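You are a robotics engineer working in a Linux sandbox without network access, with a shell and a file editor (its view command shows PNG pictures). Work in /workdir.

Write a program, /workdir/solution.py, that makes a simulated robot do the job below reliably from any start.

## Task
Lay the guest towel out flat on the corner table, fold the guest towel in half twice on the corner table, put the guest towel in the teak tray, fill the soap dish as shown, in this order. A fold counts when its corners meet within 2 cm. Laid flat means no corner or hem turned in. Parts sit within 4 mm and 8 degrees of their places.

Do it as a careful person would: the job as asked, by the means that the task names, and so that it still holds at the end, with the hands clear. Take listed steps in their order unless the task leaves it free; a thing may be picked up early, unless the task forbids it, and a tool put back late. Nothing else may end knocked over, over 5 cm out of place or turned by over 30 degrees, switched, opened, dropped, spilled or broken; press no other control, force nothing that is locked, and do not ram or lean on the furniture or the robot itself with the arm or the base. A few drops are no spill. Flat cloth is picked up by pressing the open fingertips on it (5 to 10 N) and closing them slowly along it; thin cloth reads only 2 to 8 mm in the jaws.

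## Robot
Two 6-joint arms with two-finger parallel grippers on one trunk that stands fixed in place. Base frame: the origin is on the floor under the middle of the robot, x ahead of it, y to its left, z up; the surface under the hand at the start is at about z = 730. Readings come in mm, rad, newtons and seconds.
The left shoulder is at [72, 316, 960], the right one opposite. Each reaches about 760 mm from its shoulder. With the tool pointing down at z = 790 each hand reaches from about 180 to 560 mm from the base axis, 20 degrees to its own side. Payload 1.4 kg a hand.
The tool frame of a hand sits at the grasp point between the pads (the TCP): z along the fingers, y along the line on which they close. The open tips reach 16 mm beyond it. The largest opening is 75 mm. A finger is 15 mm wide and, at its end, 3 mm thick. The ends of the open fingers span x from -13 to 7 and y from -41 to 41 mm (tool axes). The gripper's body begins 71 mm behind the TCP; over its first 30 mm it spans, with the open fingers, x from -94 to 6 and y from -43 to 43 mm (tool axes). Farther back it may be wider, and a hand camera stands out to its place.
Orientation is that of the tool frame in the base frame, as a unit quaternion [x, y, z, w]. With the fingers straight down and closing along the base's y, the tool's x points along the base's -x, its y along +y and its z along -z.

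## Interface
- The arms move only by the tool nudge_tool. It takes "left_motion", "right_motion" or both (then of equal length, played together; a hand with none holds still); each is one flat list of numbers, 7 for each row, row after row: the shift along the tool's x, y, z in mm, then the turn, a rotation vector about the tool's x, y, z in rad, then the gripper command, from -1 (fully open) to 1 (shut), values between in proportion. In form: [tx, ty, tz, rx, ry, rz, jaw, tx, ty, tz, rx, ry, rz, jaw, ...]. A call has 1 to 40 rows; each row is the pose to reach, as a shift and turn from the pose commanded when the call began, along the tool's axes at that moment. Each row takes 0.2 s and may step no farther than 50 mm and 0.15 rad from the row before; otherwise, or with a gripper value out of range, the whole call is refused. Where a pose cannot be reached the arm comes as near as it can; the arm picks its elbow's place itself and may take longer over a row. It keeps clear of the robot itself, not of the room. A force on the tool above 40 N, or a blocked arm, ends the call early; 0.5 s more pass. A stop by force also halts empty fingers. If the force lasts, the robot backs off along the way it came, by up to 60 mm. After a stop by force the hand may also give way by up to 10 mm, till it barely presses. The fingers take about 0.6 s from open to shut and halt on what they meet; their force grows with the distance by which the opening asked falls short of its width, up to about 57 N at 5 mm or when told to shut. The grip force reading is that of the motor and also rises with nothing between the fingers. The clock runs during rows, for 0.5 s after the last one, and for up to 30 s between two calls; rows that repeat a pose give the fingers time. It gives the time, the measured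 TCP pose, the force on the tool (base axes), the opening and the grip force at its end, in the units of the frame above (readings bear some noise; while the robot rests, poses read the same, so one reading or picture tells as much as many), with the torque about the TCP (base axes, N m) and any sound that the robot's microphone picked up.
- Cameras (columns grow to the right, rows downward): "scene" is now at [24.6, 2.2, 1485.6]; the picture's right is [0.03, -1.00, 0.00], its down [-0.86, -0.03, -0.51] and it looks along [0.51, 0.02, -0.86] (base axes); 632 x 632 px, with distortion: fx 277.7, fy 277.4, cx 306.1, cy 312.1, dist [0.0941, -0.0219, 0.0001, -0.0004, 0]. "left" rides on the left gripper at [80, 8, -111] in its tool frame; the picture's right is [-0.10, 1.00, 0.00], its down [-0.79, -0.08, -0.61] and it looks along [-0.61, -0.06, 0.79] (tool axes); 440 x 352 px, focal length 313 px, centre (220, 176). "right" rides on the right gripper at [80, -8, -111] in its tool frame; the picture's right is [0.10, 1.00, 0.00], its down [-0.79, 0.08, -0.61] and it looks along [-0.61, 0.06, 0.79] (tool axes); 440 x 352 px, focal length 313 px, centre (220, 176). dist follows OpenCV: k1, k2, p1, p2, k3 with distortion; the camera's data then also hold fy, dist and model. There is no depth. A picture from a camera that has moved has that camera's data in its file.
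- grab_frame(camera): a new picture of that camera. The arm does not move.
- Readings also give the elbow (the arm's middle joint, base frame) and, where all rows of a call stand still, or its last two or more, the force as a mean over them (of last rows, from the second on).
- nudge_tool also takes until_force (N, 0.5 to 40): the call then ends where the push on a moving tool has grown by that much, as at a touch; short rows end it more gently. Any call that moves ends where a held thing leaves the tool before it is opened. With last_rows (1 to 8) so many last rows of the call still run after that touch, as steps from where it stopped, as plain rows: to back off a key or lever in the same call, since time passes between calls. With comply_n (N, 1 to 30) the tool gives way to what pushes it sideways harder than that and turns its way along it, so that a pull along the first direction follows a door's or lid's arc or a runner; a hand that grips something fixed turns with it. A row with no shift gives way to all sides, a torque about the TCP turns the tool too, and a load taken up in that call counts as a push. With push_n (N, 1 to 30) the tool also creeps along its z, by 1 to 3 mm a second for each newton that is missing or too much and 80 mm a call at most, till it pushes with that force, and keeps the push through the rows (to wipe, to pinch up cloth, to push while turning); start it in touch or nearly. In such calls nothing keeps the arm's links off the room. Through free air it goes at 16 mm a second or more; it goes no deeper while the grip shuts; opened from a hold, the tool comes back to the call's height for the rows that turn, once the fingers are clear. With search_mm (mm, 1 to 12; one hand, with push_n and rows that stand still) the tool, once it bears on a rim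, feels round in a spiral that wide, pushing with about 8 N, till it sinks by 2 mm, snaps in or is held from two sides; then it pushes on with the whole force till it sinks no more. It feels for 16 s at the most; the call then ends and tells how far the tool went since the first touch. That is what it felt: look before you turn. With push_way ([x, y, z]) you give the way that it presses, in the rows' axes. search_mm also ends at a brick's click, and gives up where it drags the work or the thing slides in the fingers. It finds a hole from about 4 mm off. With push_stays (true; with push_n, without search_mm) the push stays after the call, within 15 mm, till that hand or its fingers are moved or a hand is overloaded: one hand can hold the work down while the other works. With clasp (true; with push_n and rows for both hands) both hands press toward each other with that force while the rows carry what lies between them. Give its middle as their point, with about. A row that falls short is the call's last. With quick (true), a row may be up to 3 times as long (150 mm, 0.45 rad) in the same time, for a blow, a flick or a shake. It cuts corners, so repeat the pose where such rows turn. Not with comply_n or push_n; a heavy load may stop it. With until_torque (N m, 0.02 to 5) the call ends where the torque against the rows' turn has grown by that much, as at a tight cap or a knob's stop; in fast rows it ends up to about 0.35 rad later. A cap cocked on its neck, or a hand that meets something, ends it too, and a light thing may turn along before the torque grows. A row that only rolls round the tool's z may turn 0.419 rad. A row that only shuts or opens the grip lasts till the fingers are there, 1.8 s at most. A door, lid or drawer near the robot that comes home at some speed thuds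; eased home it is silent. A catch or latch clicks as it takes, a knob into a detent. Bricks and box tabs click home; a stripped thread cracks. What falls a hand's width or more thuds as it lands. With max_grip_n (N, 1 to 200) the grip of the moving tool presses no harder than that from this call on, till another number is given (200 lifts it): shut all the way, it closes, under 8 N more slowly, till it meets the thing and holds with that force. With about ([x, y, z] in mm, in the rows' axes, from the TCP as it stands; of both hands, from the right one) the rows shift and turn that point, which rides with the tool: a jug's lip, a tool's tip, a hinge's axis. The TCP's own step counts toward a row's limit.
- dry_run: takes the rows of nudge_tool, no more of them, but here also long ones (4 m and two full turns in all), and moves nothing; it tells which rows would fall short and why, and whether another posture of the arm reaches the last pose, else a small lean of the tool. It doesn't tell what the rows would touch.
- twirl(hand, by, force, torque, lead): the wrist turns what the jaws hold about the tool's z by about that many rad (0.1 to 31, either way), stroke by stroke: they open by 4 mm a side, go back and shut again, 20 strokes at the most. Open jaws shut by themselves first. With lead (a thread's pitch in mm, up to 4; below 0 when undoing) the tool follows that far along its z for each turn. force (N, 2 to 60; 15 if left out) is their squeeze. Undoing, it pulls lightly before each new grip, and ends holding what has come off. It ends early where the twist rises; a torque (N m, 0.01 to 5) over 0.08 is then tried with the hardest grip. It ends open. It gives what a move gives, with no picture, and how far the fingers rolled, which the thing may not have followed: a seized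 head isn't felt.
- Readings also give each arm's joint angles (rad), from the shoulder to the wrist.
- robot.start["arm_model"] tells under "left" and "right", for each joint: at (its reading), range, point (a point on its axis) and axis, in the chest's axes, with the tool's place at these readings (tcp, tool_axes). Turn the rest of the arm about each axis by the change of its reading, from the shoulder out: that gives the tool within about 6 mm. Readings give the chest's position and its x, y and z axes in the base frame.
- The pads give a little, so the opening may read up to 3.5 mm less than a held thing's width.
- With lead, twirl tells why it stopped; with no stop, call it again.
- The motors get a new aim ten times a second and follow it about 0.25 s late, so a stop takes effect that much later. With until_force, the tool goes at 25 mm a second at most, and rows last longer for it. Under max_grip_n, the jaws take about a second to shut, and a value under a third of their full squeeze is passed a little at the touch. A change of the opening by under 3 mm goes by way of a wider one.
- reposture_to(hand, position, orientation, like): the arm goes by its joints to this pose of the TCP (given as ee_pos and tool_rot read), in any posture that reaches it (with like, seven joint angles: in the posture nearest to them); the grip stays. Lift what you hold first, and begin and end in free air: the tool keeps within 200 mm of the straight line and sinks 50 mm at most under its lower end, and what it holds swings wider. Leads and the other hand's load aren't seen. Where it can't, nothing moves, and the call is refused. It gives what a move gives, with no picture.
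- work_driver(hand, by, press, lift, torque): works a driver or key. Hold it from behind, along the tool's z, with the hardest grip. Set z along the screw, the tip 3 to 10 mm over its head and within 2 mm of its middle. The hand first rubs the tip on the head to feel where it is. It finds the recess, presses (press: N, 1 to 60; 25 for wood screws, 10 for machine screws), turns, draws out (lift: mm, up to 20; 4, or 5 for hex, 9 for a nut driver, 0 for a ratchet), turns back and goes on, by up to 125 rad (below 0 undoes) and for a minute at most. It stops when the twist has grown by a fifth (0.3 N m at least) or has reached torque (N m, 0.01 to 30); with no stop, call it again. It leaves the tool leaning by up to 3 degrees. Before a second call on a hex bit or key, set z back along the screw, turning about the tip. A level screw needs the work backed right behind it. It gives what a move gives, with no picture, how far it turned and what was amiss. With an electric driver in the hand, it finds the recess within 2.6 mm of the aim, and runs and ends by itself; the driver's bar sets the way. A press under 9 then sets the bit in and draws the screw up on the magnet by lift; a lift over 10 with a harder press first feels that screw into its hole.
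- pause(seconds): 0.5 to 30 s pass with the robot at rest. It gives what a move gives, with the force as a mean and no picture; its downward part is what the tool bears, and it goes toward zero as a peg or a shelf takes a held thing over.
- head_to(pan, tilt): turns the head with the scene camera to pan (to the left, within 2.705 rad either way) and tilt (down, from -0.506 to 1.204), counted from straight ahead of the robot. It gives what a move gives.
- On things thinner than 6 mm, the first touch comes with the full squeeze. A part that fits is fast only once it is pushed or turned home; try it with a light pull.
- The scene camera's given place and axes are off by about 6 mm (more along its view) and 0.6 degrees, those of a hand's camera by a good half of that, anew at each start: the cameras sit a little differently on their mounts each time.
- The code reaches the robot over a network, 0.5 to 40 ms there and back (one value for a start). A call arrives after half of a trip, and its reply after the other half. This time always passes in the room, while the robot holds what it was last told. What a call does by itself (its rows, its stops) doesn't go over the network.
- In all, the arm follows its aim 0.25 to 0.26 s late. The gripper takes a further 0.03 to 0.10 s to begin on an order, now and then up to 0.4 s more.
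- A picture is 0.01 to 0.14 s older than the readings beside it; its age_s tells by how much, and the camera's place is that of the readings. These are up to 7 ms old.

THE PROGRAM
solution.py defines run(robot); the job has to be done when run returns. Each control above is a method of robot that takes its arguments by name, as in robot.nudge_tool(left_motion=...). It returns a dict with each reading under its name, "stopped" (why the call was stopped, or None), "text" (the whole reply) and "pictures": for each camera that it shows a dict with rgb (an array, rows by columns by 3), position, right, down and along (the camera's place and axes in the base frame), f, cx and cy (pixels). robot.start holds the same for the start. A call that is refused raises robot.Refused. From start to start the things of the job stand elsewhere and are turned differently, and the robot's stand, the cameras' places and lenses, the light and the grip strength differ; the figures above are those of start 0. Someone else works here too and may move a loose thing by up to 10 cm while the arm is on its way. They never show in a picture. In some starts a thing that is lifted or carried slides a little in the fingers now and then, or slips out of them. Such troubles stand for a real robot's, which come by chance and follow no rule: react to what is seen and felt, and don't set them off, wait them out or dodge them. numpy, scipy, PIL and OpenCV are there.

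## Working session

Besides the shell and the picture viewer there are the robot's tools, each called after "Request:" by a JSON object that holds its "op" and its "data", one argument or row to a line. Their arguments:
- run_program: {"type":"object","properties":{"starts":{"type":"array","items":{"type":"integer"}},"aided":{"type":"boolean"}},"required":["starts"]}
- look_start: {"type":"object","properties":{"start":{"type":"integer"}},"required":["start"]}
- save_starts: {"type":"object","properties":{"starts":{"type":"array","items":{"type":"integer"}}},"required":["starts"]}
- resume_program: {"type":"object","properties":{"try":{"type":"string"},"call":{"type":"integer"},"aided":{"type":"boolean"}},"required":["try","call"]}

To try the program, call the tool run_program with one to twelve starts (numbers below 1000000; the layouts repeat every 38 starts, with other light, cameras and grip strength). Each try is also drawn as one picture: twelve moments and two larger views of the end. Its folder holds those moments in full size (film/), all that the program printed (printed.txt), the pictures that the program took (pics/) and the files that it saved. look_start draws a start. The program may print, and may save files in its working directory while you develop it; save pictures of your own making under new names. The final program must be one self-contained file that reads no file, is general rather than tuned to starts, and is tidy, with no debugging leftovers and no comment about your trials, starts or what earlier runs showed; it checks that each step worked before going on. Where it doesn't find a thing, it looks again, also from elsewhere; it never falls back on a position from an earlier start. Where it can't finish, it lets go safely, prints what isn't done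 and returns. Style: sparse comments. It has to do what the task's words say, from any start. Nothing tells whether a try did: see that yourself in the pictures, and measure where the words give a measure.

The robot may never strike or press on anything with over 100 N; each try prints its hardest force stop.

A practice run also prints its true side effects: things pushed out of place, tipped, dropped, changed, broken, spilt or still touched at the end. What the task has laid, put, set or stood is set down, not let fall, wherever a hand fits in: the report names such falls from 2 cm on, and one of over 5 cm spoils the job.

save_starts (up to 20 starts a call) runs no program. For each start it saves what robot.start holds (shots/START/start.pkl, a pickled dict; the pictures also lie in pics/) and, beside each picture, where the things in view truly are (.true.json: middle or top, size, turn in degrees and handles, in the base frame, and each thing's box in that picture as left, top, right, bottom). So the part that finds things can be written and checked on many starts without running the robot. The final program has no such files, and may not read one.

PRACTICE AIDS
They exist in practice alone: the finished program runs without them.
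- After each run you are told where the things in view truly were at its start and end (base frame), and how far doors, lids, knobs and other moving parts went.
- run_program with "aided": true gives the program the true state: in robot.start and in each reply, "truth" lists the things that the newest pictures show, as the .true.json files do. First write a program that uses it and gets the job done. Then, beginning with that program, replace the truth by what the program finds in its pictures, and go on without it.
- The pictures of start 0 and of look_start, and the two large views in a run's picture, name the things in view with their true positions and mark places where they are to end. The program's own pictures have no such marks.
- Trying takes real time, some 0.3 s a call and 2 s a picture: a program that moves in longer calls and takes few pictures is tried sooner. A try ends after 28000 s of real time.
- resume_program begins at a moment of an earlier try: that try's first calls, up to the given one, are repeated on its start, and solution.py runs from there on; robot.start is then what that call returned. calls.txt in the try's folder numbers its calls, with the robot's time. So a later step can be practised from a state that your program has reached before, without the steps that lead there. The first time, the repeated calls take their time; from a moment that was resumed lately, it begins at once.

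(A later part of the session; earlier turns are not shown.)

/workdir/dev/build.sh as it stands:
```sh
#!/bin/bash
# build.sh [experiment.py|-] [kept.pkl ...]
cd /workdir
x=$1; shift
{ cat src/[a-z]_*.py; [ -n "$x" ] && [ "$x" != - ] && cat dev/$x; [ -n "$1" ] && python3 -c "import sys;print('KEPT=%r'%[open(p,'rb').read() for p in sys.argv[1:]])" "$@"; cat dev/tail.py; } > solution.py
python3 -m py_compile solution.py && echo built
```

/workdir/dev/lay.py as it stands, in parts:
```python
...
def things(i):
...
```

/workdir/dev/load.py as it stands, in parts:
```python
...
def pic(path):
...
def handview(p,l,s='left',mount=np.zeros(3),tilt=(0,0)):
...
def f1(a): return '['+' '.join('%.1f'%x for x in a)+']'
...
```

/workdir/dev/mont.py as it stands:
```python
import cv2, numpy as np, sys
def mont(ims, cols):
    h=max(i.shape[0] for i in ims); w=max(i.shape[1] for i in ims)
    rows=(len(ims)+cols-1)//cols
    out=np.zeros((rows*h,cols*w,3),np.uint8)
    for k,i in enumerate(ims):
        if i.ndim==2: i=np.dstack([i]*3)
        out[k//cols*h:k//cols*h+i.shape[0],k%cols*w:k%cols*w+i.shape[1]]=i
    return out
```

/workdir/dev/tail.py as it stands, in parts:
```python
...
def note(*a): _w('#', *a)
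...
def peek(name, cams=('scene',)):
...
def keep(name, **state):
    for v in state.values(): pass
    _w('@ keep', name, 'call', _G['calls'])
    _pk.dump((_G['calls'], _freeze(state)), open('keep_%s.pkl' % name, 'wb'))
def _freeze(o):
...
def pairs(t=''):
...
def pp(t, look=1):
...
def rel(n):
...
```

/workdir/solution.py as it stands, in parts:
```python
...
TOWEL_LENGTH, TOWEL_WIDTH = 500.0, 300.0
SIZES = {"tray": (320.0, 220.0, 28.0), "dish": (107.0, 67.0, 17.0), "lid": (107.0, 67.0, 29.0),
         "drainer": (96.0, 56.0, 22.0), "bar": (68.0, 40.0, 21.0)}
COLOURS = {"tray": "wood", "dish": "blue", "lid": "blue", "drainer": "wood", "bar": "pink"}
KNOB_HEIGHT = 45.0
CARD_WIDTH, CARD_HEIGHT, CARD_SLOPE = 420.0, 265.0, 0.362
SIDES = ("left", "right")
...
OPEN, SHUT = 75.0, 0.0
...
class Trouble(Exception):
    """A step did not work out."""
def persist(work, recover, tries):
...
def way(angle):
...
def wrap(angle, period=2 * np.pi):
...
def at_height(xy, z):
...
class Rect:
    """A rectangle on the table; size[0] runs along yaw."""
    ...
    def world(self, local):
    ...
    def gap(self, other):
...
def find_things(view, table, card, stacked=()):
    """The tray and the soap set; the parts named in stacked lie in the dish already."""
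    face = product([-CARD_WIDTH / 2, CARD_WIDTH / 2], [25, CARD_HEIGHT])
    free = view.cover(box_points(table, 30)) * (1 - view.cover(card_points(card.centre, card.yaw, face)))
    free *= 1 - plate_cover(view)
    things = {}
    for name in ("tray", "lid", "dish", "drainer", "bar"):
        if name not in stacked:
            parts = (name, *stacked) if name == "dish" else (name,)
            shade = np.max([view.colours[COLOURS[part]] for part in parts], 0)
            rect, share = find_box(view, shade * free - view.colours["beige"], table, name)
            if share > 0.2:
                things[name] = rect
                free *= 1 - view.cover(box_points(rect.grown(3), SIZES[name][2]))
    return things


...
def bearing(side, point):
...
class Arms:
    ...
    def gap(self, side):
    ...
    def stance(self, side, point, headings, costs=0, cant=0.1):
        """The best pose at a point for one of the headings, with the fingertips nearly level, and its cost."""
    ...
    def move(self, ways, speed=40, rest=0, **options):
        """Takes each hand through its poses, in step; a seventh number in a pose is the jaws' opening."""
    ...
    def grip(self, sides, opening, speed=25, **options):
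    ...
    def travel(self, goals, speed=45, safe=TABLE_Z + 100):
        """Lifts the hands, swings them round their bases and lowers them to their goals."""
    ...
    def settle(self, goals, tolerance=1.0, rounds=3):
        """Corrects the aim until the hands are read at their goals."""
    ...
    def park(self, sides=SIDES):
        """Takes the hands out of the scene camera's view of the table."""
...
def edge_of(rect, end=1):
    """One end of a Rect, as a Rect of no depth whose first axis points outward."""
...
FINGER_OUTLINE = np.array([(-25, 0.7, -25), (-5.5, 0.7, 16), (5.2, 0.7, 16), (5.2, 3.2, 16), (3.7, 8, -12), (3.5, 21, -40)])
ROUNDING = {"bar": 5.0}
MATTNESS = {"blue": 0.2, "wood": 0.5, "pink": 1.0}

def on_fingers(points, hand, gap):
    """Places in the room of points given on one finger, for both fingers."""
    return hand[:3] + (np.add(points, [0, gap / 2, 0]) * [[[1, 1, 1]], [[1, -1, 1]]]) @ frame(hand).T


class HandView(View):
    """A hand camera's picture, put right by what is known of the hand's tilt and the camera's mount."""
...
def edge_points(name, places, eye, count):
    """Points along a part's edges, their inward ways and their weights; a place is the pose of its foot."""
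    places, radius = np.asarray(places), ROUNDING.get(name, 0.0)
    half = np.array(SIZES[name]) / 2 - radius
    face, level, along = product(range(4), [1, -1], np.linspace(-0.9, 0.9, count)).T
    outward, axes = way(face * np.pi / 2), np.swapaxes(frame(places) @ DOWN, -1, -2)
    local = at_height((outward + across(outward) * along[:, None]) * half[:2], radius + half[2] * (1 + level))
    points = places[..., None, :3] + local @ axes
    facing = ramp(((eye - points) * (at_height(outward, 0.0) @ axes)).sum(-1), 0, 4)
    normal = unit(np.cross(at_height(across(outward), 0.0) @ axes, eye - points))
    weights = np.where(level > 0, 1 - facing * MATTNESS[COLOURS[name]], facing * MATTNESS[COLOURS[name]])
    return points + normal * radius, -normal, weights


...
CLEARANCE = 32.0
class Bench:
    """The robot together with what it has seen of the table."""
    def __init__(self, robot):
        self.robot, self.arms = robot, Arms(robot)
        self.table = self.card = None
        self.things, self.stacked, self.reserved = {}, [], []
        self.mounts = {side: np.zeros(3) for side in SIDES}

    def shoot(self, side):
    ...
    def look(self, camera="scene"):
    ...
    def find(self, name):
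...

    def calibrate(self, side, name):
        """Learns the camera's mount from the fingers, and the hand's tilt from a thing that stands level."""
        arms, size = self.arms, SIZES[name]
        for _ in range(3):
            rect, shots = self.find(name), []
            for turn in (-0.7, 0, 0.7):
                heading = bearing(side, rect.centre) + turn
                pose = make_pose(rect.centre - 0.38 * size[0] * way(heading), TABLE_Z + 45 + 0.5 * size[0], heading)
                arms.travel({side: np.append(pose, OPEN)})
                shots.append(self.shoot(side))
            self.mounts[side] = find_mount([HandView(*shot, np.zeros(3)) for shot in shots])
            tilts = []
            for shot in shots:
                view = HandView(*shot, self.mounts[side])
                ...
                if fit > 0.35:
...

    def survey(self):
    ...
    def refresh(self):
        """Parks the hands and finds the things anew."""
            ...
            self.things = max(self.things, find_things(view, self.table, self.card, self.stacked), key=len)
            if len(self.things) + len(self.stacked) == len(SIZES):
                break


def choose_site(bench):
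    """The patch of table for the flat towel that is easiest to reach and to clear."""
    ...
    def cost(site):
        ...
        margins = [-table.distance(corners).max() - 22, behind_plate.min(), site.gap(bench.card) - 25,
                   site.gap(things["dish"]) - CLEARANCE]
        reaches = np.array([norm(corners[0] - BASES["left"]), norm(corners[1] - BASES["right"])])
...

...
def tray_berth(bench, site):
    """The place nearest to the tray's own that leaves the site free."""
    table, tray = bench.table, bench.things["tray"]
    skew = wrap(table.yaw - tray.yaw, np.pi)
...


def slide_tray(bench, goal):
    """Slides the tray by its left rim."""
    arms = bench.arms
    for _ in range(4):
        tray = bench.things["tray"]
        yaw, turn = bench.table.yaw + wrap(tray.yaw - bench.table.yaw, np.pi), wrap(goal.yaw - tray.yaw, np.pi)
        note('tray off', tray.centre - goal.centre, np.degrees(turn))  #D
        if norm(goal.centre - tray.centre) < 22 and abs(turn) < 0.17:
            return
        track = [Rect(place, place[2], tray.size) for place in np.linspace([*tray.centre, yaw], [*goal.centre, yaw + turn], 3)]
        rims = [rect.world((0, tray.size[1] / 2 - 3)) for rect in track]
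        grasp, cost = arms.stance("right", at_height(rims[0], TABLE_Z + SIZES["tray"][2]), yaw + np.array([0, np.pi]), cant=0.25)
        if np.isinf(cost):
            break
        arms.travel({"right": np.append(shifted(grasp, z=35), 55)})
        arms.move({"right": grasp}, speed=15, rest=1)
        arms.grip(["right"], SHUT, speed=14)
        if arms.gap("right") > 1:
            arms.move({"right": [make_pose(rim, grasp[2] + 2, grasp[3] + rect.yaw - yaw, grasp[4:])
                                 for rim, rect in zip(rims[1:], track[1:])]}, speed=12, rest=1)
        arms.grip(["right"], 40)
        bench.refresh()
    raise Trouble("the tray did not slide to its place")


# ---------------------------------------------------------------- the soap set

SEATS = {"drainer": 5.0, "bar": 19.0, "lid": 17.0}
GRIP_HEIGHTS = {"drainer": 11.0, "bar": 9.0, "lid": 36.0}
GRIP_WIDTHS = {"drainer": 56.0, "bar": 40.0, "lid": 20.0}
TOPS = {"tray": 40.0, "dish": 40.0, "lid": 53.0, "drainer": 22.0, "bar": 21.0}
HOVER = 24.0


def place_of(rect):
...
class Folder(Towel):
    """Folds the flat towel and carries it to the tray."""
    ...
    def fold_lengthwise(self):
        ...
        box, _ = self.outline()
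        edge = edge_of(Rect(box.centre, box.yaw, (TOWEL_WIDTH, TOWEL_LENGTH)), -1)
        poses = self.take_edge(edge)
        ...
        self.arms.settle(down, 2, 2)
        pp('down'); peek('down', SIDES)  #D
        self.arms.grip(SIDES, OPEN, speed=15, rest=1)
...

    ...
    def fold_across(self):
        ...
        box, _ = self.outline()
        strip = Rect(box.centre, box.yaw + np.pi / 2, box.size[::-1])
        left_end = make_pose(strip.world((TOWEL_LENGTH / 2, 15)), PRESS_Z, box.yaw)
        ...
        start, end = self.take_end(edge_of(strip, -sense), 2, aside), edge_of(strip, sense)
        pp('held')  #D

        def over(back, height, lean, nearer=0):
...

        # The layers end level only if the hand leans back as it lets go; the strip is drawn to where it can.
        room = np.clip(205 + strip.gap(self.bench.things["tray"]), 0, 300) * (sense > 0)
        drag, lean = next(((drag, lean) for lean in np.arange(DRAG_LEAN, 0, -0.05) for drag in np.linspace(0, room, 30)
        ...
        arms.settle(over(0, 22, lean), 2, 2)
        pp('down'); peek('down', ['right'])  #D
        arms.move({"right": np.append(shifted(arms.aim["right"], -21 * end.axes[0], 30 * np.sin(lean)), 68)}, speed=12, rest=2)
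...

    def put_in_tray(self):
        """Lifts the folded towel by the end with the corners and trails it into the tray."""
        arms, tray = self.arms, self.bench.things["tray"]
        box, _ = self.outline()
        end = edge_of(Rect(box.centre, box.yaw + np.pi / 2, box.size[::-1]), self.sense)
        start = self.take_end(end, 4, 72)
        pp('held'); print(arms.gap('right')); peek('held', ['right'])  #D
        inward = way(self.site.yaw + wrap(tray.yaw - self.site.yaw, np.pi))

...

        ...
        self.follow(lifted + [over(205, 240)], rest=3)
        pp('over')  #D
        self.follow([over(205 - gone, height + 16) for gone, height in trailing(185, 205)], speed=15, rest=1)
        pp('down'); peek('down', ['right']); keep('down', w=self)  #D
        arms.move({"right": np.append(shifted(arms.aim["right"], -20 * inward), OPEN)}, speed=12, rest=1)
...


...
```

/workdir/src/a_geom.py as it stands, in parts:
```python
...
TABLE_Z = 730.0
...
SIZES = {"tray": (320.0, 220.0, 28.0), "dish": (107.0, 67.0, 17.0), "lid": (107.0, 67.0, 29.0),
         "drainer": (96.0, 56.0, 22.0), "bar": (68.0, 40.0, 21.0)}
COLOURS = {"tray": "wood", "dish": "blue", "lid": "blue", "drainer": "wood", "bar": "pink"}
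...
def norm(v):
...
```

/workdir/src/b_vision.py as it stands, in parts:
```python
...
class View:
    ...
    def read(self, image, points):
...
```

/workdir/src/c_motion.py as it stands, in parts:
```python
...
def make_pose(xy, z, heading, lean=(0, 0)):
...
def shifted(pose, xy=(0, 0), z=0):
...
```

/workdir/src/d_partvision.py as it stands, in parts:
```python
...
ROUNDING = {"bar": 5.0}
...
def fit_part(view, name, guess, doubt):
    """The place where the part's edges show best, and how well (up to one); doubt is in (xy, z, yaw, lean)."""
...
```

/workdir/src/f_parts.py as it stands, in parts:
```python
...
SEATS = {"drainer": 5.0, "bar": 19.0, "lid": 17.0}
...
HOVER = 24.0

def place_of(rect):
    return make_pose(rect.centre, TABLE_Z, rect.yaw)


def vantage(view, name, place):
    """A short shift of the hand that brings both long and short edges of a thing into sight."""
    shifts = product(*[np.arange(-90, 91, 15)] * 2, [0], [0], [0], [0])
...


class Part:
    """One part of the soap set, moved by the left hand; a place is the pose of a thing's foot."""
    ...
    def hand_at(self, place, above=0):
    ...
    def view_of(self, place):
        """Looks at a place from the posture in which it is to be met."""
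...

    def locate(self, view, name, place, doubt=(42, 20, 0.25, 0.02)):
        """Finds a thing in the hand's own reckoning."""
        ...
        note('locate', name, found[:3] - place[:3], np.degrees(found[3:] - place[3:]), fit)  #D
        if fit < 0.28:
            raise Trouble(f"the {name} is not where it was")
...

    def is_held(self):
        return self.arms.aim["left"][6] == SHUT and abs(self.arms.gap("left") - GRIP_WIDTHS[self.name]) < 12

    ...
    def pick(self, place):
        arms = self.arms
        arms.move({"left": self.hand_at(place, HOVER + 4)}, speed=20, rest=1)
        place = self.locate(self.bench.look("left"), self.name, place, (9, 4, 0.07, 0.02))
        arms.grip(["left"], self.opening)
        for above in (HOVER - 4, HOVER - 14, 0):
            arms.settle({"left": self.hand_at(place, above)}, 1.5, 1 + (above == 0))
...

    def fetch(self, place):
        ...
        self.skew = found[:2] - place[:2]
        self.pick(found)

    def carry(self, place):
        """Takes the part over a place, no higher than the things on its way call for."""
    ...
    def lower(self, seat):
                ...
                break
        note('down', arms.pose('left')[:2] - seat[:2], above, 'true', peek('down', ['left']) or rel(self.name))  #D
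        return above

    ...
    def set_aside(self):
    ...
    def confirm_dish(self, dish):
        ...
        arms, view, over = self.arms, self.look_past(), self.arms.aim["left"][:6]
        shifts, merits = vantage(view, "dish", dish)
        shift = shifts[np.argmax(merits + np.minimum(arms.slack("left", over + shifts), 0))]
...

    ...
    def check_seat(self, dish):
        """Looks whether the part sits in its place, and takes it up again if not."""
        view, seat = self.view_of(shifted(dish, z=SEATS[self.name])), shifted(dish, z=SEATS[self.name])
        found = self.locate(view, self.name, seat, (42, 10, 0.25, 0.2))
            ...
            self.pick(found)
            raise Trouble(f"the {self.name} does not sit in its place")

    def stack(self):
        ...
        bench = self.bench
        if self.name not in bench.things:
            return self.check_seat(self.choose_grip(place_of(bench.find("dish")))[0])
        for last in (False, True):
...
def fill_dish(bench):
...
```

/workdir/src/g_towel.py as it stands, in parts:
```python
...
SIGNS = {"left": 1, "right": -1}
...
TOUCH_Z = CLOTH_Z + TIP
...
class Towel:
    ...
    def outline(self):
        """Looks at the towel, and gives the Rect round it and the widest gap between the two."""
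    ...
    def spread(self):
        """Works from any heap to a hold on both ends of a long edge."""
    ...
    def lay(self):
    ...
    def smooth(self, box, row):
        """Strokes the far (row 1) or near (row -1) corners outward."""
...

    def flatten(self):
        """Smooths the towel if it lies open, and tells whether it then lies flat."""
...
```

Request:
{"op": "run_program", "data": {
  "starts": [16,18,25,19,21,31],
  "aided": true
}}

```text
start 16: the program ran to its end; ended at 596 s after 498 calls; force stops 0; side effects: none; picture: runs/065_start16/film.png
truly, at the start (base frame, mm): guest towel middle [521.0, 103.0, 753.0], its own corners [[582.0, 192.0, 733.0], [467.0, 72.0, 733.0], [448.0, -56.0, 733.0], [627.0, 181.0, 733.0]], 24% lying open; vanity tray top [504.0, -228.0, 736.0], turned -97.0 degrees; soap drainer middle [421.0, 508.0, 741.0], turned 173.0 degrees; soap bar middle [575.0, 323.0, 740.0], turned -100.0 degrees; dish lid middle [618.0, 570.0, 756.0], turned -95.0 degrees; teak tray middle [504.0, -228.0, 744.0], turned -97.0 degrees
truly, at the end (base frame, mm): guest towel middle [521.0, 103.0, 753.0], its own corners [[582.0, 192.0, 733.0], [467.0, 72.0, 733.0], [448.0, -56.0, 733.0], [627.0, 181.0, 733.0]], 24% lying open; vanity tray top [504.0, -228.0, 736.0], turned -97.0 degrees; dish lid middle [540.0, 472.0, 773.0], turned 92.0 degrees
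drainer 0,0 z5 y0 t0
! bar does not sit in its 
! bar does not sit in its 
! bar does not sit in its 
! bar does not sit in its 
bar 1,1 z19 y1 t0
lid 2,1 z17 y0 t0
calls 498 sim 596.3 real 931

start 18: the program ran to its end; ended at 480 s after 434 calls; force stops 0; side effects: none; picture: runs/065_start18/film.png
truly, at the start (base frame, mm): guest towel middle [364.0, -277.0, 753.0], its own corners [[400.0, -176.0, 733.0], [320.0, -321.0, 733.0], [334.0, -449.0, 733.0], [446.0, -170.0, 733.0]], 24% lying open; vanity tray top [341.0, -630.0, 736.0], turned -94.0 degrees; soap drainer middle [236.0, 17.0, 741.0], turned 20.0 degrees; soap bar middle [227.0, 117.0, 740.0], turned 94.0 degrees; dish lid middle [481.0, 4.0, 756.0], turned -68.0 degrees; soap dish middle [382.0, 70.0, 738.0], turned -90.0 degrees
truly, at the end (base frame, mm): guest towel middle [364.0, -277.0, 753.0], its own corners [[400.0, -176.0, 733.0], [320.0, -321.0, 733.0], [334.0, -449.0, 733.0], [446.0, -170.0, 733.0]], 24% lying open; vanity tray top [341.0, -630.0, 736.0], turned -94.0 degrees; soap drainer middle [402.0, 72.0, 746.0], turned -90.0 degrees; soap bar middle [404.0, 71.0, 759.0], turned 91.0 degrees; dish lid middle [485.0, 3.0, 756.0], turned -71.0 degrees
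drainer 0,0 z5 y0 t0
! bar is not where it was
! bar has tipped in the fi
! bar does not sit in its 
! bar does not sit in its 
! bar is not in the finger
<run_path>.Trouble: the bar is not in the fingers
calls 434 sim 479.8 real 791

start 25: the program ran to its end; ended at 268 s after 213 calls; force stops 0; side effects: none; picture: runs/065_start25/film.png
truly, at the start (base frame, mm): guest towel middle [436.0, 102.0, 753.0], its own corners [[485.0, 196.0, 733.0], [386.0, 62.0, 733.0], [380.0, -64.0, 733.0], [536.0, 188.0, 733.0]], 23% lying open; corner table top [495.0, 30.0, 730.0], turned -90.0 degrees; soap drainer middle [321.0, 520.0, 741.0], turned 65.0 degrees; soap bar middle [294.0, 379.0, 740.0], turned 132.0 degrees; dish lid middle [526.0, 464.0, 756.0], turned -100.0 degrees; soap dish middle [432.0, 420.0, 738.0], turned -90.0 degrees
truly, at the end (base frame, mm): guest towel middle [436.0, 102.0, 753.0], its own corners [[485.0, 196.0, 733.0], [386.0, 62.0, 733.0], [380.0, -64.0, 733.0], [536.0, 188.0, 733.0]], 23% lying open; vanity tray top [450.0, -325.0, 736.0], turned -112.0 degrees; dish lid middle [438.0, 424.0, 773.0], turned 90.0 degrees
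drainer 0,1 z5 y0 t0
! bar is not where it was
! bar does not sit in its 
bar 3,2 z19 y0 t0
lid 2,1 z17 y0 t0
calls 213 sim 268.0 real 486

start 19: the program ran to its end; ended at 167 s after 142 calls; force stops 0; side effects: none; picture: runs/065_start19/film.png
truly, at the start (base frame, mm): guest towel middle [460.0, -50.0, 753.0], its own corners [[465.0, 57.0, 733.0], [429.0, -107.0, 733.0], [483.0, -218.0, 733.0], [515.0, 73.0, 733.0]], 24% lying open; corner table top [595.0, -120.0, 730.0], turned -90.0 degrees; vanity tray top [542.0, -405.0, 736.0], turned -102.0 degrees; soap drainer middle [399.0, 346.0, 741.0], turned -128.0 degrees; soap bar middle [371.0, 181.0, 740.0], turned -34.0 degrees; dish lid middle [630.0, 238.0, 756.0], turned -87.0 degrees; teak tray middle [542.0, -405.0, 744.0], turned -102.0 degrees
truly, at the end (base frame, mm): guest towel middle [460.0, -50.0, 753.0], its own corners [[465.0, 57.0, 733.0], [429.0, -107.0, 733.0], [483.0, -218.0, 733.0], [515.0, 73.0, 733.0]], 24% lying open; corner table top [595.0, -120.0, 730.0], turned -90.0 degrees; vanity tray top [542.0, -405.0, 736.0], turned -102.0 degrees; soap drainer middle [441.0, 284.0, 746.0], turned 83.0 degrees; soap bar middle [371.0, 181.0, 740.0], turned -34.0 degrees; dish lid middle [630.0, 238.0, 756.0], turned -87.0 degrees
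! drainer is not in the fi
! drainer does not sit in 
! dish is not in sight
! dish is not in sight
! dish is not in sight
<run_path>.Trouble: the dish is not in sight
calls 142 sim 167.2 real 309

start 21: the program ran to its end; ended at 520 s after 439 calls; force stops 0; side effects: none; picture: runs/065_start21/film.png
truly, at the start (base frame, mm): guest towel middle [343.0, -119.0, 753.0], its own corners [[365.0, -15.0, 733.0], [303.0, -168.0, 733.0], [340.0, -292.0, 733.0], [422.0, -10.0, 733.0]], 24% lying open; corner table top [445.0, -120.0, 730.0], turned -90.0 degrees; vanity tray top [378.0, -411.0, 736.0], turned -83.0 degrees; soap drainer middle [229.0, 205.0, 741.0], turned -122.0 degrees; soap bar middle [375.0, 122.0, 740.0], turned -1.0 degrees; dish lid middle [484.0, 373.0, 756.0], turned 101.0 degrees; soap dish middle [382.0, 270.0, 738.0], turned -90.0 degrees; teak tray middle [378.0, -411.0, 744.0], turned -83.0 degrees; leaflet middle [650.0, 180.0, 863.0], turned -90.0 degrees
truly, at the end (base frame, mm): guest towel middle [343.0, -119.0, 753.0], its own corners [[365.0, -15.0, 733.0], [303.0, -168.0, 733.0], [340.0, -292.0, 733.0], [422.0, -10.0, 733.0]], 24% lying open; corner table top [445.0, -120.0, 730.0], turned -90.0 degrees; vanity tray top [378.0, -411.0, 736.0], turned -83.0 degrees; soap drainer middle [377.0, 271.0, 746.0], turned -90.0 degrees; soap bar middle [352.0, 399.0, 740.0], turned -180.0 degrees; dish lid middle [484.0, 373.0, 756.0], turned 101.0 degrees
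drainer 1,1 z5 y0 t0
! bar does not sit in its 
! bar does not sit in its 
! bar does not sit in its 
! bar does not sit in its 
! bar does not sit in its 
<run_path>.Trouble: the bar does not sit in its place
calls 439 sim 520.5 real 817

start 31: the program ran to its end; ended at 337 s after 283 calls; force stops 0; side effects: none; picture: runs/065_start31/film.png
truly, at the start (base frame, mm): guest towel middle [433.0, -314.0, 753.0], its own corners [[442.0, -208.0, 733.0], [400.0, -369.0, 733.0], [447.0, -489.0, 733.0], [500.0, -206.0, 733.0]], 24% lying open; corner table top [495.0, -370.0, 730.0], turned -90.0 degrees; soap drainer middle [327.0, 115.0, 741.0], turned -116.0 degrees; soap bar middle [286.0, -11.0, 740.0], turned -118.0 degrees; dish lid middle [526.0, -84.0, 756.0], turned -98.0 degrees; soap dish middle [432.0, 20.0, 738.0], turned -90.0 degrees; teak tray middle [508.0, -659.0, 744.0], turned -110.0 degrees
truly, at the end (base frame, mm): guest towel middle [433.0, -314.0, 753.0], its own corners [[442.0, -208.0, 733.0], [400.0, -369.0, 733.0], [447.0, -489.0, 733.0], [500.0, -206.0, 733.0]], 24% lying open; vanity tray top [508.0, -659.0, 736.0], turned -110.0 degrees; soap drainer middle [431.0, -12.0, 755.0], turned -91.0 degrees; soap bar middle [320.0, -11.0, 740.0], turned -91.0 degrees; dish lid middle [526.0, -84.0, 756.0], turned -98.0 degrees
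drainer 0,0 z5 y0 t0
! bar is not in the finger
! bar does not sit in its 
! bar is not in the finger
! bar is not in the finger
! bar does not sit in its 
<run_path>.Trouble: the bar does not sit in its place
calls 283 sim 336.8 real 562
```

```bash
cd /workdir; for n in 16 21 25 18 19 31; do echo "= $n"; grep -E '^# (SEAT|down|TROUBLE)' runs/065_start$n/log.txt | sed -E 's/ +/ /g; s/\[ /[/g; s/TROUBLE the /!/' | cut -c3-80 | head -14 | tr '\n' ';'; echo; done
```

```text
= 16
down [0.5 -0.2] 2.93 true 0,0 z10 y0 t0;SEAT [0.6 3.5 1.4] [0.6 0.8 -1.9] true 0,0 z5 y0 t0;down [0.4 -0.5] -3.16 true -1,-160 z0 y-3 t1;down [0.1 0.3] 2.97 true 0,1 z21 y1 t0;SEAT [-0.6 3.8 4.8] [0.6 2.3 -6.9] true -1,1 z19 y-1 t0;!bar does not sit in its place;down [0.7 0.7] -0.59 true -109,3 z0 y-4 t0;down [0.9 1.1] 4.85 true 3,0 z24 y0 t0;SEAT [0.4 5.1 12. ] [-0. -0.9 0.5] true 0,0 z19 y0 t0;!bar does not sit in its place;down [2. 1.1] 5.4 true -102,-7 z0 y-5 t0;down [2.8 1.7] 7.58 true 4,2 z27 y0 t0;down [2.4 1.1] 4.66 true 3,1 z24 y0 t1;SEAT [1. 5.1 11.1] [0.1 -1. -2.6] true 1,1 z19 y-1 t0;
= 21
down [-0.6 2.3] -5.05 true -92,-20 z0 y-1 t0;down [0.5 -0.4] -1.86 true 1,1 z5 y0 t1;SEAT [0.2 0. -2.3] [-0. -0.1 0.9] true 1,1 z5 y0 t0;down [0.4 -0.1] 0.42 true 1,-2 z19 y0 t0;SEAT [0.7 7. 11.1] [0.1 0.3 -0.9] true 2,-1 z19 y0 t0;!bar does not sit in its place;down [0.2 0.2] 10.11 true -95,-3 z0 y0 t1;down [0.9 -0.3] 1.62 true 2,-2 z20 y0 t1;SEAT [0.9 6. 10. ] [0.5 1.3 -5.4] true 0,-2 z19 y0 t0;!bar does not sit in its place;down [0.6 0. ] 8.72 true -94,6 z0 y-1 t0;down [1.1 0.2] -0.78 true 2,0 z20 y0 t1;SEAT [-0.2 7.8 11. ] [-0.2 0.2 2.6] true 0,0 z19 y0 t0;!bar does not sit in its place;
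= 25
down [-0. -0.4] -1.75 true 1,0 z5 y0 t2;SEAT [-0.2 0.3 -0.7] [0.2 -0.1 -0. ] true 0,1 z5 y0 t0;!bar is not where it was;down [0.5 -0.6] -0.99 true 1,-1 z19 y0 t1;SEAT [0.1 -4.1 6.2] [0.3 0.7 4.7] true 1,1 z19 y0 t0;!bar does not sit in its place;down [1.9 1.3] 6.57 true -102,-5 z0 y-1 t1;down [-0.4 0.1] 0.94 true 0,0 z21 y0 t0;SEAT [2.2 0.7 0.9] [-0.2 0.7 -1.9] true 3,2 z19 y0 t0;down [-0.5 -0.3] 2.16 true 3,1 z17 y0 t2;SEAT [-0.5 0.8 -0.8] [-0.1 -0.3 -0.2] true 2,1 z17 y0 t0;
= 18
down [0.6 -0.1] 6.87 true 0,0 z13 y-1 t1;down [-0.5 -0. ] 6.52 true -1,1 z12 y0 t2;down [0.9 -0.1] 5.58 true 1,-1 z13 y0 t1;down [0.3 -0.2] 6.49 true 0,2 z13 y0 t1;down [-0.7 1. ] 7.15 true -2,2 z13 y0 t1;SEAT [-0.2 -0.4 -1.7] [-0.2 -1.3 -0.9] true 0,0 z5 y0 t0;down [0.1 -0.8] 5.71 true -105,51 z0 y1 t13;!bar is not where it was;down [-0.5 0.3] -1.05 true 0,1 z20 y0 t1;SEAT [0.7 9. 9.9] [-0.7 -0.7 9. ] true -1,2 z19 y1 t0;!bar has tipped in the fingers;down [0.8 -1.4] 9.14 true 14,129 z0 y-87 t0;down [0.9 -1.1] 0.26 true 1,-2 z20 y1 t1;SEAT [0.1 3.7 7.9] [0.1 0.6 -5. ] true 0,-2 z19 y0 t0;
= 19
!drainer is not in the fingers;down [0.8 -0.1] 1.71 true 1,0 z8 y0 t0;SEAT [-0.3 -2.5 0.9] [1.2 -1.2 3.9] true 0,0 z5 y0 t0;!drainer does not sit in its place;down [0.4 -0.5] 1.89 true 0,0 z5 y0 t0;!dish is not in sight;!dish is not in sight;!dish is not in sight;
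= 31
down [0.8 -0.2] 0.89 true 0,0 z8 y0 t0;SEAT [0.1 0.3 -1.6] [-0. -0. 2.3] true 0,0 z5 y0 t0;down [-0.4 0.4] 0.11 true 0,1 z20 y0 t1;SEAT [0.4 4. 5.4] [0.2 -0.4 -4.5] true 0,-1 z19 y0 t0;!bar is not in the fingers;SEAT [4. 2.6 8.3] [1.7 1.9 -12.4] true 3,-2 z19 y-1 t0;!bar does not sit in its place;down [-0.2 0.3] 10.82 true -114,-19 z0 y0 t0;down [-0.1 -0.9] 2.74 true 0,0 z21 y0 t1;SEAT [-0.2 3.3 4.1] [-1. -2.2 -10.2] true 0,-1 z19 y0 t0;!bar is not in the fingers;SEAT [1.8 -3.9 5.5] [-0.2 -0.3 -6.4] true 2,-2 z20 y0 t8;!bar is not in the fingers;SEAT [1.6 -26.4 13.8] [-0.8 0.1 -16.9] true 0,-29 z21 y-2 t11;
```

```bash
cd /workdir; grep -E '^# (grip|locate|vant|TROUBLE|calib)|!!' runs/065_start19/log.txt | sed -E 's/ +/ /g; s/\[ /[/g' | cut -c1-170 | head -22; grep -B3 TROUBLE runs/065_start25/log.txt | head -4
cd dev; cat > t37.py <<'E'
exec(open('load.py').read())
SIZES.update({'sdrainer':(96,56,10),'sbar':(68,40,10),'slid':(107,67,46)}); FEET={'drainer':17,'bar':30,'lid':0}
for k in FEET: COLOURS['s'+k]=COLOURS[k]
ROUNDING['sbar']=5
def checks(run):
    L=open('/workdir/runs/%s/log.txt'%run).read().split('\n')
    C=[np.array(re.findall(r'-?\d+\.?\d*',l),float) for l in L if l.startswith('# calib left')]
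    mount=C[0][:3]; tilt=np.radians(np.median([c[-2:] for c in C],0))
    for i,l in enumerate(L):
        if l.startswith('# SEAT'):
            j=max(k for k in range(i) if ' pic ' in L[k]); p,t,last=pic('/workdir/runs/%s/%s.pkl'%(run,L[j].split()[2]))
            yield L[j+1].split()[2],handview(p,last,'left',mount,tilt),t,l.split('true')[1]
if __name__=='__main__':
  for n in (16,21,25,18,19,31):
    for name,v,t,tr in checks('065_start%d'%n):
        d=t['soap dish']; dish,f=fit_part(v,'dish',make_pose(d['centre'],TABLE_Z,np.radians(d['yaw'])),(12,2,.07,.02))
        seat=shifted(dish,z=FEET[name]); a,fa=fit_part(v,'s'+name,seat,(12,.5,.13,.01)); b,fb=fit_part(v,'s'+name,seat,(12,9,.13,.1))
        print(n,name[0],'%.2f'%f,f1((a-seat)[:2]),'%.2f'%fa,f1([*(b-seat)[:3],np.degrees(norm((b-seat)[4:]))]),'%.2f'%fb,tr)
E
python3 t37.py
```

```text
# calib left [1.6 1. 4. ] 0.68 [4.3 -14.6 0.8] [0.2 2.4]
# calib left [1.6 1. 4. ] 0.68 [3.6 -12.1 1.5] [0.4 2.8]
# calib left [1.6 1. 4. ] 0.73 [3.5 -13.1 1.5] [0.2 3. ]
# grip drainer 0.0 0.0 -0.0
# locate dish [8.8 -10.4 2.6] [7.1 0.2 -0.2] 0.81
# locate drainer [10. -8.6 -0.7] [7.6 -0. -0.5] 0.72
# locate drainer [-17.4 14.4 1. ] [-1.5 -0. -0.3] 0.29
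# TROUBLE the drainer is not in the fingers
# grip drainer 0.0 0.0 -0.0
# locate dish [8.8 -10.9 2.9] [7.1 0.2 -0.2] 0.82
# locate drainer [10.2 -10.4 -1.6] [7.5 0.2 -0. ] 0.73
# locate drainer [-0.2 -2.3 1.2] [-0.1 -0.2 0.4] 0.76
# locate drainer [0.3 -0.2 0.9] [-0.4 -0.6 -0.6] 0.71
# locate drainer [-0.2 -1.7 0.3] [0.1 0.1 0.3] 0.78
# vantage [-30 -15] 33.2
# locate drainer [0.1 -0.2 0.4] [0.2 -0.5 0.1] 0.76
# locate dish [-1.4 3.5 0. ] [0. 0. 0.] 0.64
# locate drainer [0.2 0.9 -0.8] [-0.3 0.1 -0.6] 0.71
# locate drainer [-0.2 0.3 0.1] [0. -0.1 -0.2] 0.72
# locate drainer [0.4 -6.1 0.5] [0.8 -1.1 3.7] 0.75
# locate drainer [0.7 1.9 0.8] [0.2 -0.1 -0.7] 0.77
# locate drainer [-0.8 2.6 -2. ] [0.1 -0.9 -1.3] 0.78
64 t85  l n3 [293.3 383.3 783.7] [-48   0   3] F [-1  1  1] g 74.6
65 pic p020_l
# locate bar [-0.4 -0.3 -0. ] [0.1 0.  0. ] -0.0
# TROUBLE the bar is not where it was
16 d 0.53 [-0.0 1.9] 0.66 [0.3 4.2 1.6 2.3] 0.64  0,0 z5 y0 t0
16 b 0.54 [-1.2 1.2] 0.60 [-1.1 5.5 5.0 10.3] 0.85  -1,1 z19 y-1 t0
16 b 0.49 [-0.8 0.6] 0.71 [0.1 4.5 9.1 12.9] 0.80  0,0 z19 y0 t0
16 b 0.47 [0.2 0.8] 0.68 [1.0 4.7 8.5 12.1] 0.82  1,1 z19 y-1 t0
16 b 0.51 [0.5 0.9] 0.61 [0.0 4.9 6.8 11.9] 0.84  0,1 z19 y-1 t0
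16 b 0.49 [0.1 0.7] 0.63 [0.3 2.3 3.8 3.1] 0.73  1,1 z19 y1 t0
16 l 0.35 [12.9 0.4] 0.68 [12.9 0.7 -2.0 1.7] 0.69  2,1 z17 y0 t0
21 d 0.53 [0.6 2.7] 0.69 [0.6 3.8 0.1 3.6] 0.70  1,1 z5 y0 t0
21 b 0.53 [1.7 -0.9] 0.55 [0.6 6.0 11.0 3.7] 0.67  2,-1 z19 y0 t0
21 b 0.52 [-0.9 -1.4] 0.58 [-0.8 0.7 0.9 5.3] 0.59  0,-2 z19 y0 t0
21 b 0.51 [0.8 0.1] 0.53 [-0.1 9.7 11.7 4.4] 0.91  0,0 z19 y0 t0
21 b 0.53 [0.2 1.3] 0.55 [0.2 0.6 -0.4 2.7] 0.60  1,1 z19 y0 t0
21 b 0.52 [0.1 -0.6] 0.61 [0.1 -1.1 0.1 2.8] 0.60  1,-1 z19 y0 t0
25 d 0.61 [-0.3 0.2] 0.62 [-0.5 -2.1 0.4 2.9] 0.75  0,1 z5 y0 t0
25 b 0.60 [0.6 0.9] 0.61 [0.6 -1.7 1.5 5.1] 0.85  1,1 z19 y0 t0
25 b 0.60 [2.1 -1.8] 0.62 [1.9 -1.3 1.6 4.7] 0.84  3,2 z19 y0 t0
25 l 0.31 [1.7 2.1] 0.70 [1.4 2.4 1.4 0.3] 0.70  2,1 z17 y0 t0
18 d 0.69 [0.3 -0.4] 0.76 [0.1 -0.3 -1.6 1.4] 0.73  0,0 z5 y0 t0
18 b 0.52 [-0.6 2.9] 0.67 [1.1 10.6 10.8 1.7] 0.86  -1,2 z19 y1 t0
18 b 0.50 [0.1 -1.2] 0.56 [0.0 0.0 -1.5 5.9] 0.58  0,-2 z19 y0 t0
18 b 0.50 [1.2 -1.2] 0.64 [1.1 -2.6 -0.7 4.5] 0.57  1,-2 z19 y0 t0
18 b 0.52 [1.0 0.4] 0.55 [1.1 2.2 0.7 4.4] 0.57  1,-1 z19 y1 t0
19 d 0.61 [-0.1 -0.4] 0.73 [0.0 -1.8 -0.2 2.4] 0.81  0,0 z5 y0 t0
31 d 0.51 [0.5 3.1] 0.72 [0.6 3.2 0.5 1.1] 0.72  0,0 z5 y0 t0
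31 b 0.48 [-0.2 0.6] 0.68 [-0.1 2.3 1.6 3.1] 0.72  0,-1 z19 y0 t0
31 b 0.47 [2.6 -3.6] 0.67 [2.8 -0.4 2.7 8.8] 0.72  3,-2 z19 y-1 t0
31 b 0.51 [0.4 0.8] 0.69 [0.4 2.5 1.6 3.7] 0.71  0,-1 z19 y0 t0
31 b 0.47 [1.1 -0.3] 0.55 [1.9 -0.7 6.6 11.8] 0.68  2,-2 z20 y0 t8
31 b 0.48 [1.6 -2.1] 0.30 [1.4 -2.3 4.6 7.4] 0.39  0,-29 z21 y-2 t11
```

```bash
cd /workdir; cat runs/065_start*/log.txt | grep '^# locate' | awk '{print $3, int($NF*10)}' | sort | uniq -c | awk '{printf "%s%s:%s ",$2,$3,$1}'; echo; grep -m1 -B9 TROUBLE runs/065_start18/log.txt | cut -c1-200; grep -h '!!' runs/065_start*/log.txt | cut -c1-200 | head -5; grep -hE '^# (grip lid|vantage)' runs/065_start{16,25}/log.txt | tr '\n' ';'
```

```text
bar0:2 bar4:2 bar5:6 bar6:21 bar7:74 bar8:75 bar9:4 dish3:2 dish4:5 dish5:22 dish6:21 dish7:2 dish8:3 drainer2:1 drainer6:13 drainer7:28 drainer8:18 drainer9:3 lid3:2 lid5:1 lid6:3 lid7:13 
151 t169  l n26 [390.5  83.4 818. ] [-88  -1   0] F [-1  1  1] g 73.6
152 pic p033_l
# locate dish [3.2 1.4 0. ] [-4.9  0.2  0.2] 0.54
153 t171  l n5 [278.6 131.2 815.8] [-89  -1   0] F [0 0 2] g 73.6
154 pic p034_l
# locate bar [ 5.5  1.9 -2.4] [-2.4  0.9  0. ] 0.75
155 t173  l n3 [282.7 120.9 779.6] [-91  -1   0] F [-1  1 -1] g 73.6
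156 pic p035_l
# locate bar [-5.3  0.2  0.2] [-1.2  0.  -0. ] 0.04
# TROUBLE the bar is not where it was
216 t249  l n5 [427.7  13.8 807.9] [-90   1  -2] F [-8  6 -1] g 33.7 !! stopped in row 5 (left hand): the held thing left the tool; the commanded pose is now the measured one ['stopped in row 5 (left 
# vantage [-45  15] 33.5;# vantage [0 0] 36.0;# vantage [0 0] 36.0;# vantage [0 0] 36.0;# vantage [0 0] 36.0;# vantage [0 0] 36.0;# grip lid 1.39 112.5 0.7;# grip lid 1.39 112.5 0.7;# grip lid 0.3 45.0 -0.1;# vantage [ 0 15] 34.75;# vantage [ 15 -15] 34.23;# vantage [  0 -15] 34.75;# vantage [-15 -15] 34.23;# grip lid 0.08 45.0 -0.0;# vantage [-45 -15] 32.05;
```

```bash
cd /workdir; python3 - <<'E'
def edit(f,*pairs):
    s=open(f).read()
    for a,b in zip(pairs[::2],pairs[1::2]):
        if isinstance(a,tuple):
            i=s.index(a[0]); j=s.index(a[1],i) if a[1] else len(s); s=s[:i]+b+s[j:]
        else:
            assert a in s,(f,a); s=s.replace(a,b)
    open(f,'w').write(s)
import inspect
open('dev/ed.py','w').write('''def edit(f,*pairs):
    f='/workdir/src/'+f+'.py'; s=open(f).read()
    for a,b in zip(pairs[::2],pairs[1::2]):
        if isinstance(a,tuple):
            i=s.index(a[0]); j=s.index(a[1],i) if a[1] else len(s); s=s[:i]+b+s[j:]
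        else:
            assert a in s,(f,a); s=s.replace(a,b)
    open(f,'w').write(s)
''')
exec(open('dev/ed.py').read())
edit('a_geom',('SIZES = {','KNOB_HEIGHT'),'''# A seated part is the box of its colour that shows once it is in the dish.
SIZES = {"tray": (320.0, 220.0, 28.0), "dish": (107.0, 67.0, 17.0), "lid": (107.0, 67.0, 29.0),
         "drainer": (96.0, 56.0, 22.0), "bar": (68.0, 40.0, 21.0),
         "seated lid": (107.0, 67.0, 46.0), "seated drainer": (96.0, 56.0, 10.0), "seated bar": (68.0, 40.0, 10.0)}
COLOURS = {"tray": "wood", "lid": "blue", "dish": "blue", "drainer": "wood", "bar": "pink"}
''')
edit('b_vision',('''    for name in ("tray", "lid", "dish", "drainer", "bar"):''','            rect, share'),'''    for name in COLOURS:
        if name not in stacked:
            shade = view.colours[COLOURS[name]]
            for part in ("drainer", "bar") * (name == "dish"):
                shade = np.maximum(shade, view.colours[COLOURS[part]] * (1 if part in stacked else 0.4))
''')
edit('d_partvision','''    places, radius = np.asarray(places), ROUNDING.get(name, 0.0)''','''    places, radius, mattness = np.asarray(places), BAR_ROUNDING * name.endswith("bar"), MATTNESS[colour_of(name)]''',
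'ROUNDING = {"bar": 5.0}','BAR_ROUNDING = 5.0','MATTNESS[COLOURS[name]]','mattness','COLOURS[name]','colour_of(name)',
'def on_fingers','''def colour_of(name):
    return COLOURS[name.split()[-1]]


def place_of(rect):
    return make_pose(rect.centre, TABLE_Z, rect.yaw)


def on_fingers''')
edit('f_parts',('def place_of','def vantage'),'',
'doubt=(42, 20, 0.25, 0.02)):','doubt=(42, 20, 0.25, 0.02), least=0.28):','if fit < 0.28','if fit < least',
'GRIP_WIDTHS[self.name]) < 12','GRIP_WIDTHS[self.name]) < 7',
('''        arms.move({"left": self.hand_at(place, HOVER + 4)}''','''        arms.grip(["left"], self.opening)
        for'''),'',
'''        self.pick(found)

    def carry''','''        self.arms.move({"left": self.hand_at(found, HOVER + 4)}, speed=20, rest=1)
        self.pick(self.locate(self.bench.look("left"), self.name, found, (9, 4, 0.07, 0.02), 0.42))

    def carry''',
('''        view, seat = self.view_of(shifted''','''            raise Trouble(f"the {self.name} does not sit'''),'''        shape = "seated " + self.name
        rise = SIZES[self.name][2] - SIZES[shape][2]
        view = self.view_of(shifted(dish, z=SEATS[self.name]))
        if self.name != "lid":
            dish = fit_part(view, "dish", dish, (24, 2, 0.07, 0.02))[0]
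        seat = shifted(dish, z=SEATS[self.name] + rise)
        # The rounded bar does not show its height; it is judged by its place alone.
        doubt, leeway = ((42, 0.3, 0.25, 0.005), 4.5) if self.name == "bar" else ((42, 9, 0.25, 0.1), 8)
        found = self.locate(view, shape, seat, doubt)
        off = found - seat
        note('SEAT', off[:3], np.degrees(off[3:]), 'true', rel(self.name))  #D
        if norm(off[:2]) > leeway or off[2] > 5.5 or abs(off[3]) > 0.1 or norm(off[4:]) > 0.095:
            self.pick(shifted(found, z=2 - rise))
''',
'''        if self.name not in bench.things:
''','''        if "dish" not in bench.things:
            self.set_aside()
        if self.name not in bench.things:
''',
'''    """A short shift of the hand that brings both long and short edges of a thing into sight."""''','''    """Shifts of the hand, rated by their shortness and by how they show both long and short edges of a thing."""''','def vantage(','def vantages(','= vantage(','= vantages(')
edit('e_bench',('''    def calibrate(self''','''            self.mounts[side] = find_mount'''),'''    def shoot_at(self, side, name, heading):
        length = SIZES[name][0]
        pose = make_pose(self.find(name).centre - 0.38 * length * way(heading), TABLE_Z + 45 + 0.5 * length, heading)
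        ahead = bearing(side, pose)
        pose[3] = ahead + np.clip(wrap(heading - ahead), -1.8, 1.8)
        self.arms.travel({side: np.append(pose, OPEN)})
        return self.shoot(side)

    def sight_tray(self, heading):
        """The tray in the right hand's own reckoning."""
        view = HandView(*self.shoot_at("right", "tray", heading), self.mounts["right"])
        place, fit = fit_part(view, "tray", place_of(self.find("tray")), (42, 10, 0.12, 0.02))
        note('tray seen', place[:3] - place_of(self.find("tray"))[:3], fit)  #D
        if fit < 0.25:
            raise Trouble("the tray is not where it was")
        return Rect(place, self.table.yaw + wrap(place[3] - self.table.yaw, np.pi), SIZES["tray"])

    def calibrate(self, side, name):
        """Learns the camera's mount from the fingers, and the hand's tilt from a thing that stands level."""
        arms = self.arms
        for _ in range(3):
            rect = self.find(name)
            shots = [self.shoot_at(side, name, bearing(side, rect.centre) + turn) for turn in (-0.7, 0, 0.7)]
''','make_pose(rect.centre, TABLE_Z, rect.yaw)','place_of(rect)','== len(SIZES)','== len(COLOURS)',
'site.gap(things["dish"])','site.gap(bench.find("dish"))','bench.table, bench.things["tray"]','bench.table, bench.find("tray")',
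'self.table = self.card = None','self.table = self.card = self.tray_home = None',
('def slide_tray',None),'''def slide_tray(bench, goal):
    """Slides the tray by its left rim."""
    arms = bench.arms

    def miss():
        tray = bench.find("tray")
        return np.append(goal.centre - tray.centre, wrap(goal.yaw - tray.yaw, np.pi))

    def slide():
        tray = bench.sight_tray(bearing("right", bench.find("tray").centre))
        track = [Rect(place, place[2], tray.size) for place in [*tray.centre, tray.yaw] + np.linspace(0, miss(), 3)]
        rims = [rect.world((0, tray.size[1] / 2 - 2)) for rect in track]
        grasp, cost = arms.stance("right", at_height(rims[0], TABLE_Z + SIZES["tray"][2]), tray.yaw + np.array([0, np.pi]), cant=0.25)
        if np.isinf(cost):
            raise Trouble("the tray is out of reach")
        arms.travel({"right": np.append(shifted(grasp, z=35), 32)})
        arms.settle({"right": shifted(grasp, z=25)}, 2, 2)
        arms.move({"right": shifted(arms.aim["right"], z=-25)}, speed=15, rest=1)
        peek('rim', ['right'])  #D
        arms.grip(["right"], SHUT, speed=14)
        if arms.gap("right") > 1:
            bench.tray_home = bench.tray_home or bench.find("tray")
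            arms.move({"right": [make_pose(rim, grasp[2] + 2, grasp[3] + rect.yaw - tray.yaw, grasp[4:])
                                 for rim, rect in zip(rims[1:], track[1:])]}, speed=12, rest=1)
        arms.grip(["right"], 32, rest=1)
        bench.refresh()
        note('tray off', miss())  #D
        if norm(miss()[:2]) > 22 or abs(miss()[2]) > 0.17:
            raise Trouble("the tray did not slide to its place")

    persist(slide, bench.refresh, 4)


''')
edit('g_towel',('    def flatten(self):',None),'''    def flatten(self, rows=()):
        """Smooths these rows of corners if the towel lies open, and tells whether it then lies flat on its site."""
        for row in (*rows, None):
            box, dent = self.outline()
            short = (self.site.size - box.size).max()
            if short < 12 and dent < 13:
                return norm(box.centre - self.site.centre) < 85
            if short > 70 or dent > 70 or not row:
                return False
            self.smooth(box, row)

    def make_room(self):
        """Slides the tray and lifts the loose parts off the site."""
        bench = self.bench
        bench.refresh()
        bench.reserved = [self.site, self.outline()[0]]
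        if self.site.gap(bench.find("tray")) < CLEARANCE:
            slide_tray(bench, tray_berth(bench, self.site))
        for name in SEATS:
            if name in bench.things and self.site.gap(bench.things[name]) < CLEARANCE:
                part = Part(bench, name)
                persist(part.set_aside, part.put_down, 3)

    def lay_flat(self):
        if not self.flatten():
            self.make_room()
            self.spread()
            self.lay()
            if not self.flatten((1, -1, 1)):
                raise Trouble("the towel does not lie flat")

    def put_down(self):
        """Lowers what the hands hold of the towel on to the site and lets go."""
        goals = {}
        for side in SIDES:
            xy = self.site.world((0, SIGNS[side] * 130))
            if self.arms.aim[side][6] == SHUT and self.arms.gap(side) > 1:
                goals[side] = make_pose(xy, TOUCH_Z + 40, bearing(side, xy))
        self.arms.park([side for side in SIDES if side not in goals])
        if goals:
            self.arms.travel(goals, speed=25)
        self.arms.grip(SIDES, OPEN)


''')
edit('h_fold','''        arms, tray = self.arms, self.bench.things["tray"]
        box, _ = self.outline()
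''','''        arms, (box, _) = self.arms, self.outline()
        pp('fold2', 0); keep('q', w=self)  #D
        self.bench.refresh()
        tray = self.bench.sight_tray(self.site.yaw + self.sense * np.pi / 3)
''','''        inward = way(self.site.yaw + wrap(tray.yaw - self.site.yaw, np.pi))''','''        inward = tray.axes[0]''',
'''        edge = edge_of(Rect(box.centre, box.yaw, (TOWEL''','''        keep('flat', w=self)  #D
        edge = edge_of(Rect(box.centre, box.yaw, (TOWEL''',
'''        strip = Rect(box.centre''','''        pp('fold1', 0); keep('strip', w=self)  #D
        strip = Rect(box.centre''','self.bench.things["tray"]','self.bench.find("tray")',
"pp('down'); peek('down', SIDES)","peek('down', SIDES)","        pp('held')  #D\n","","pp('down'); peek('down', ['right'])  #D","peek('down', ['right'])  #D",
"pp('held'); print(arms.gap('right')); peek","peek","        pp('over')  #D\n","","pp('down'); peek('down', ['right']); keep('down', w=self)","peek('down', ['right'])")
open('src/i_main.py','w').write('''# ---------------------------------------------------------------- the job

def run(robot):
    steps = ["lay the towel flat", "fold it once", "fold it again", "put it in the tray", "put the tray back", "fill the soap dish"]
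    bench, done = Bench(robot), 0

    def handle_towel():
        nonlocal done
        for done, step in enumerate((towel.lay_flat, towel.fold_lengthwise, towel.fold_across, towel.put_in_tray)):
            step()

    try:
        bench.survey()
        bench.calibrate("left", "dish")
        bench.calibrate("right", "tray")
        towel = Folder(bench, choose_site(bench))
        persist(handle_towel, towel.put_down, 4)
        towel.outline(); pp('tray', 0); keep('tray', w=towel)  #D
        done += 1
        if bench.tray_home:
            bench.refresh()
            slide_tray(bench, bench.tray_home)
        done += 1
        fill_dish(bench)
    except (Trouble, robot.Refused) as trouble:
        print(f"Stopped, as {trouble}. Not done: {', '.join(steps[done:])}.")
        bench.arms.grip(SIDES, OPEN)
    bench.arms.park()
''')
E
sed -i "s/_pk.dump((_G\['calls'\], _freeze(state)), open('keep_%s.pkl' % name, 'wb'))/_pk.dump((_G['calls'], _freeze(state)), open('keep_%s%d.pkl' % (name, _G['calls']), 'wb'))/" dev/tail.py
sed -i "/peek('press', sides)/d; /peek('smooth', SIDES)/d" src/g_towel.py; sed -i "s/peek('down', \['left'\]) or rel(self.name)/''/" src/f_parts.py
dev/build.sh -; python3 -m pyflakes solution.py 2>/dev/null | head
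```

```text
built
```

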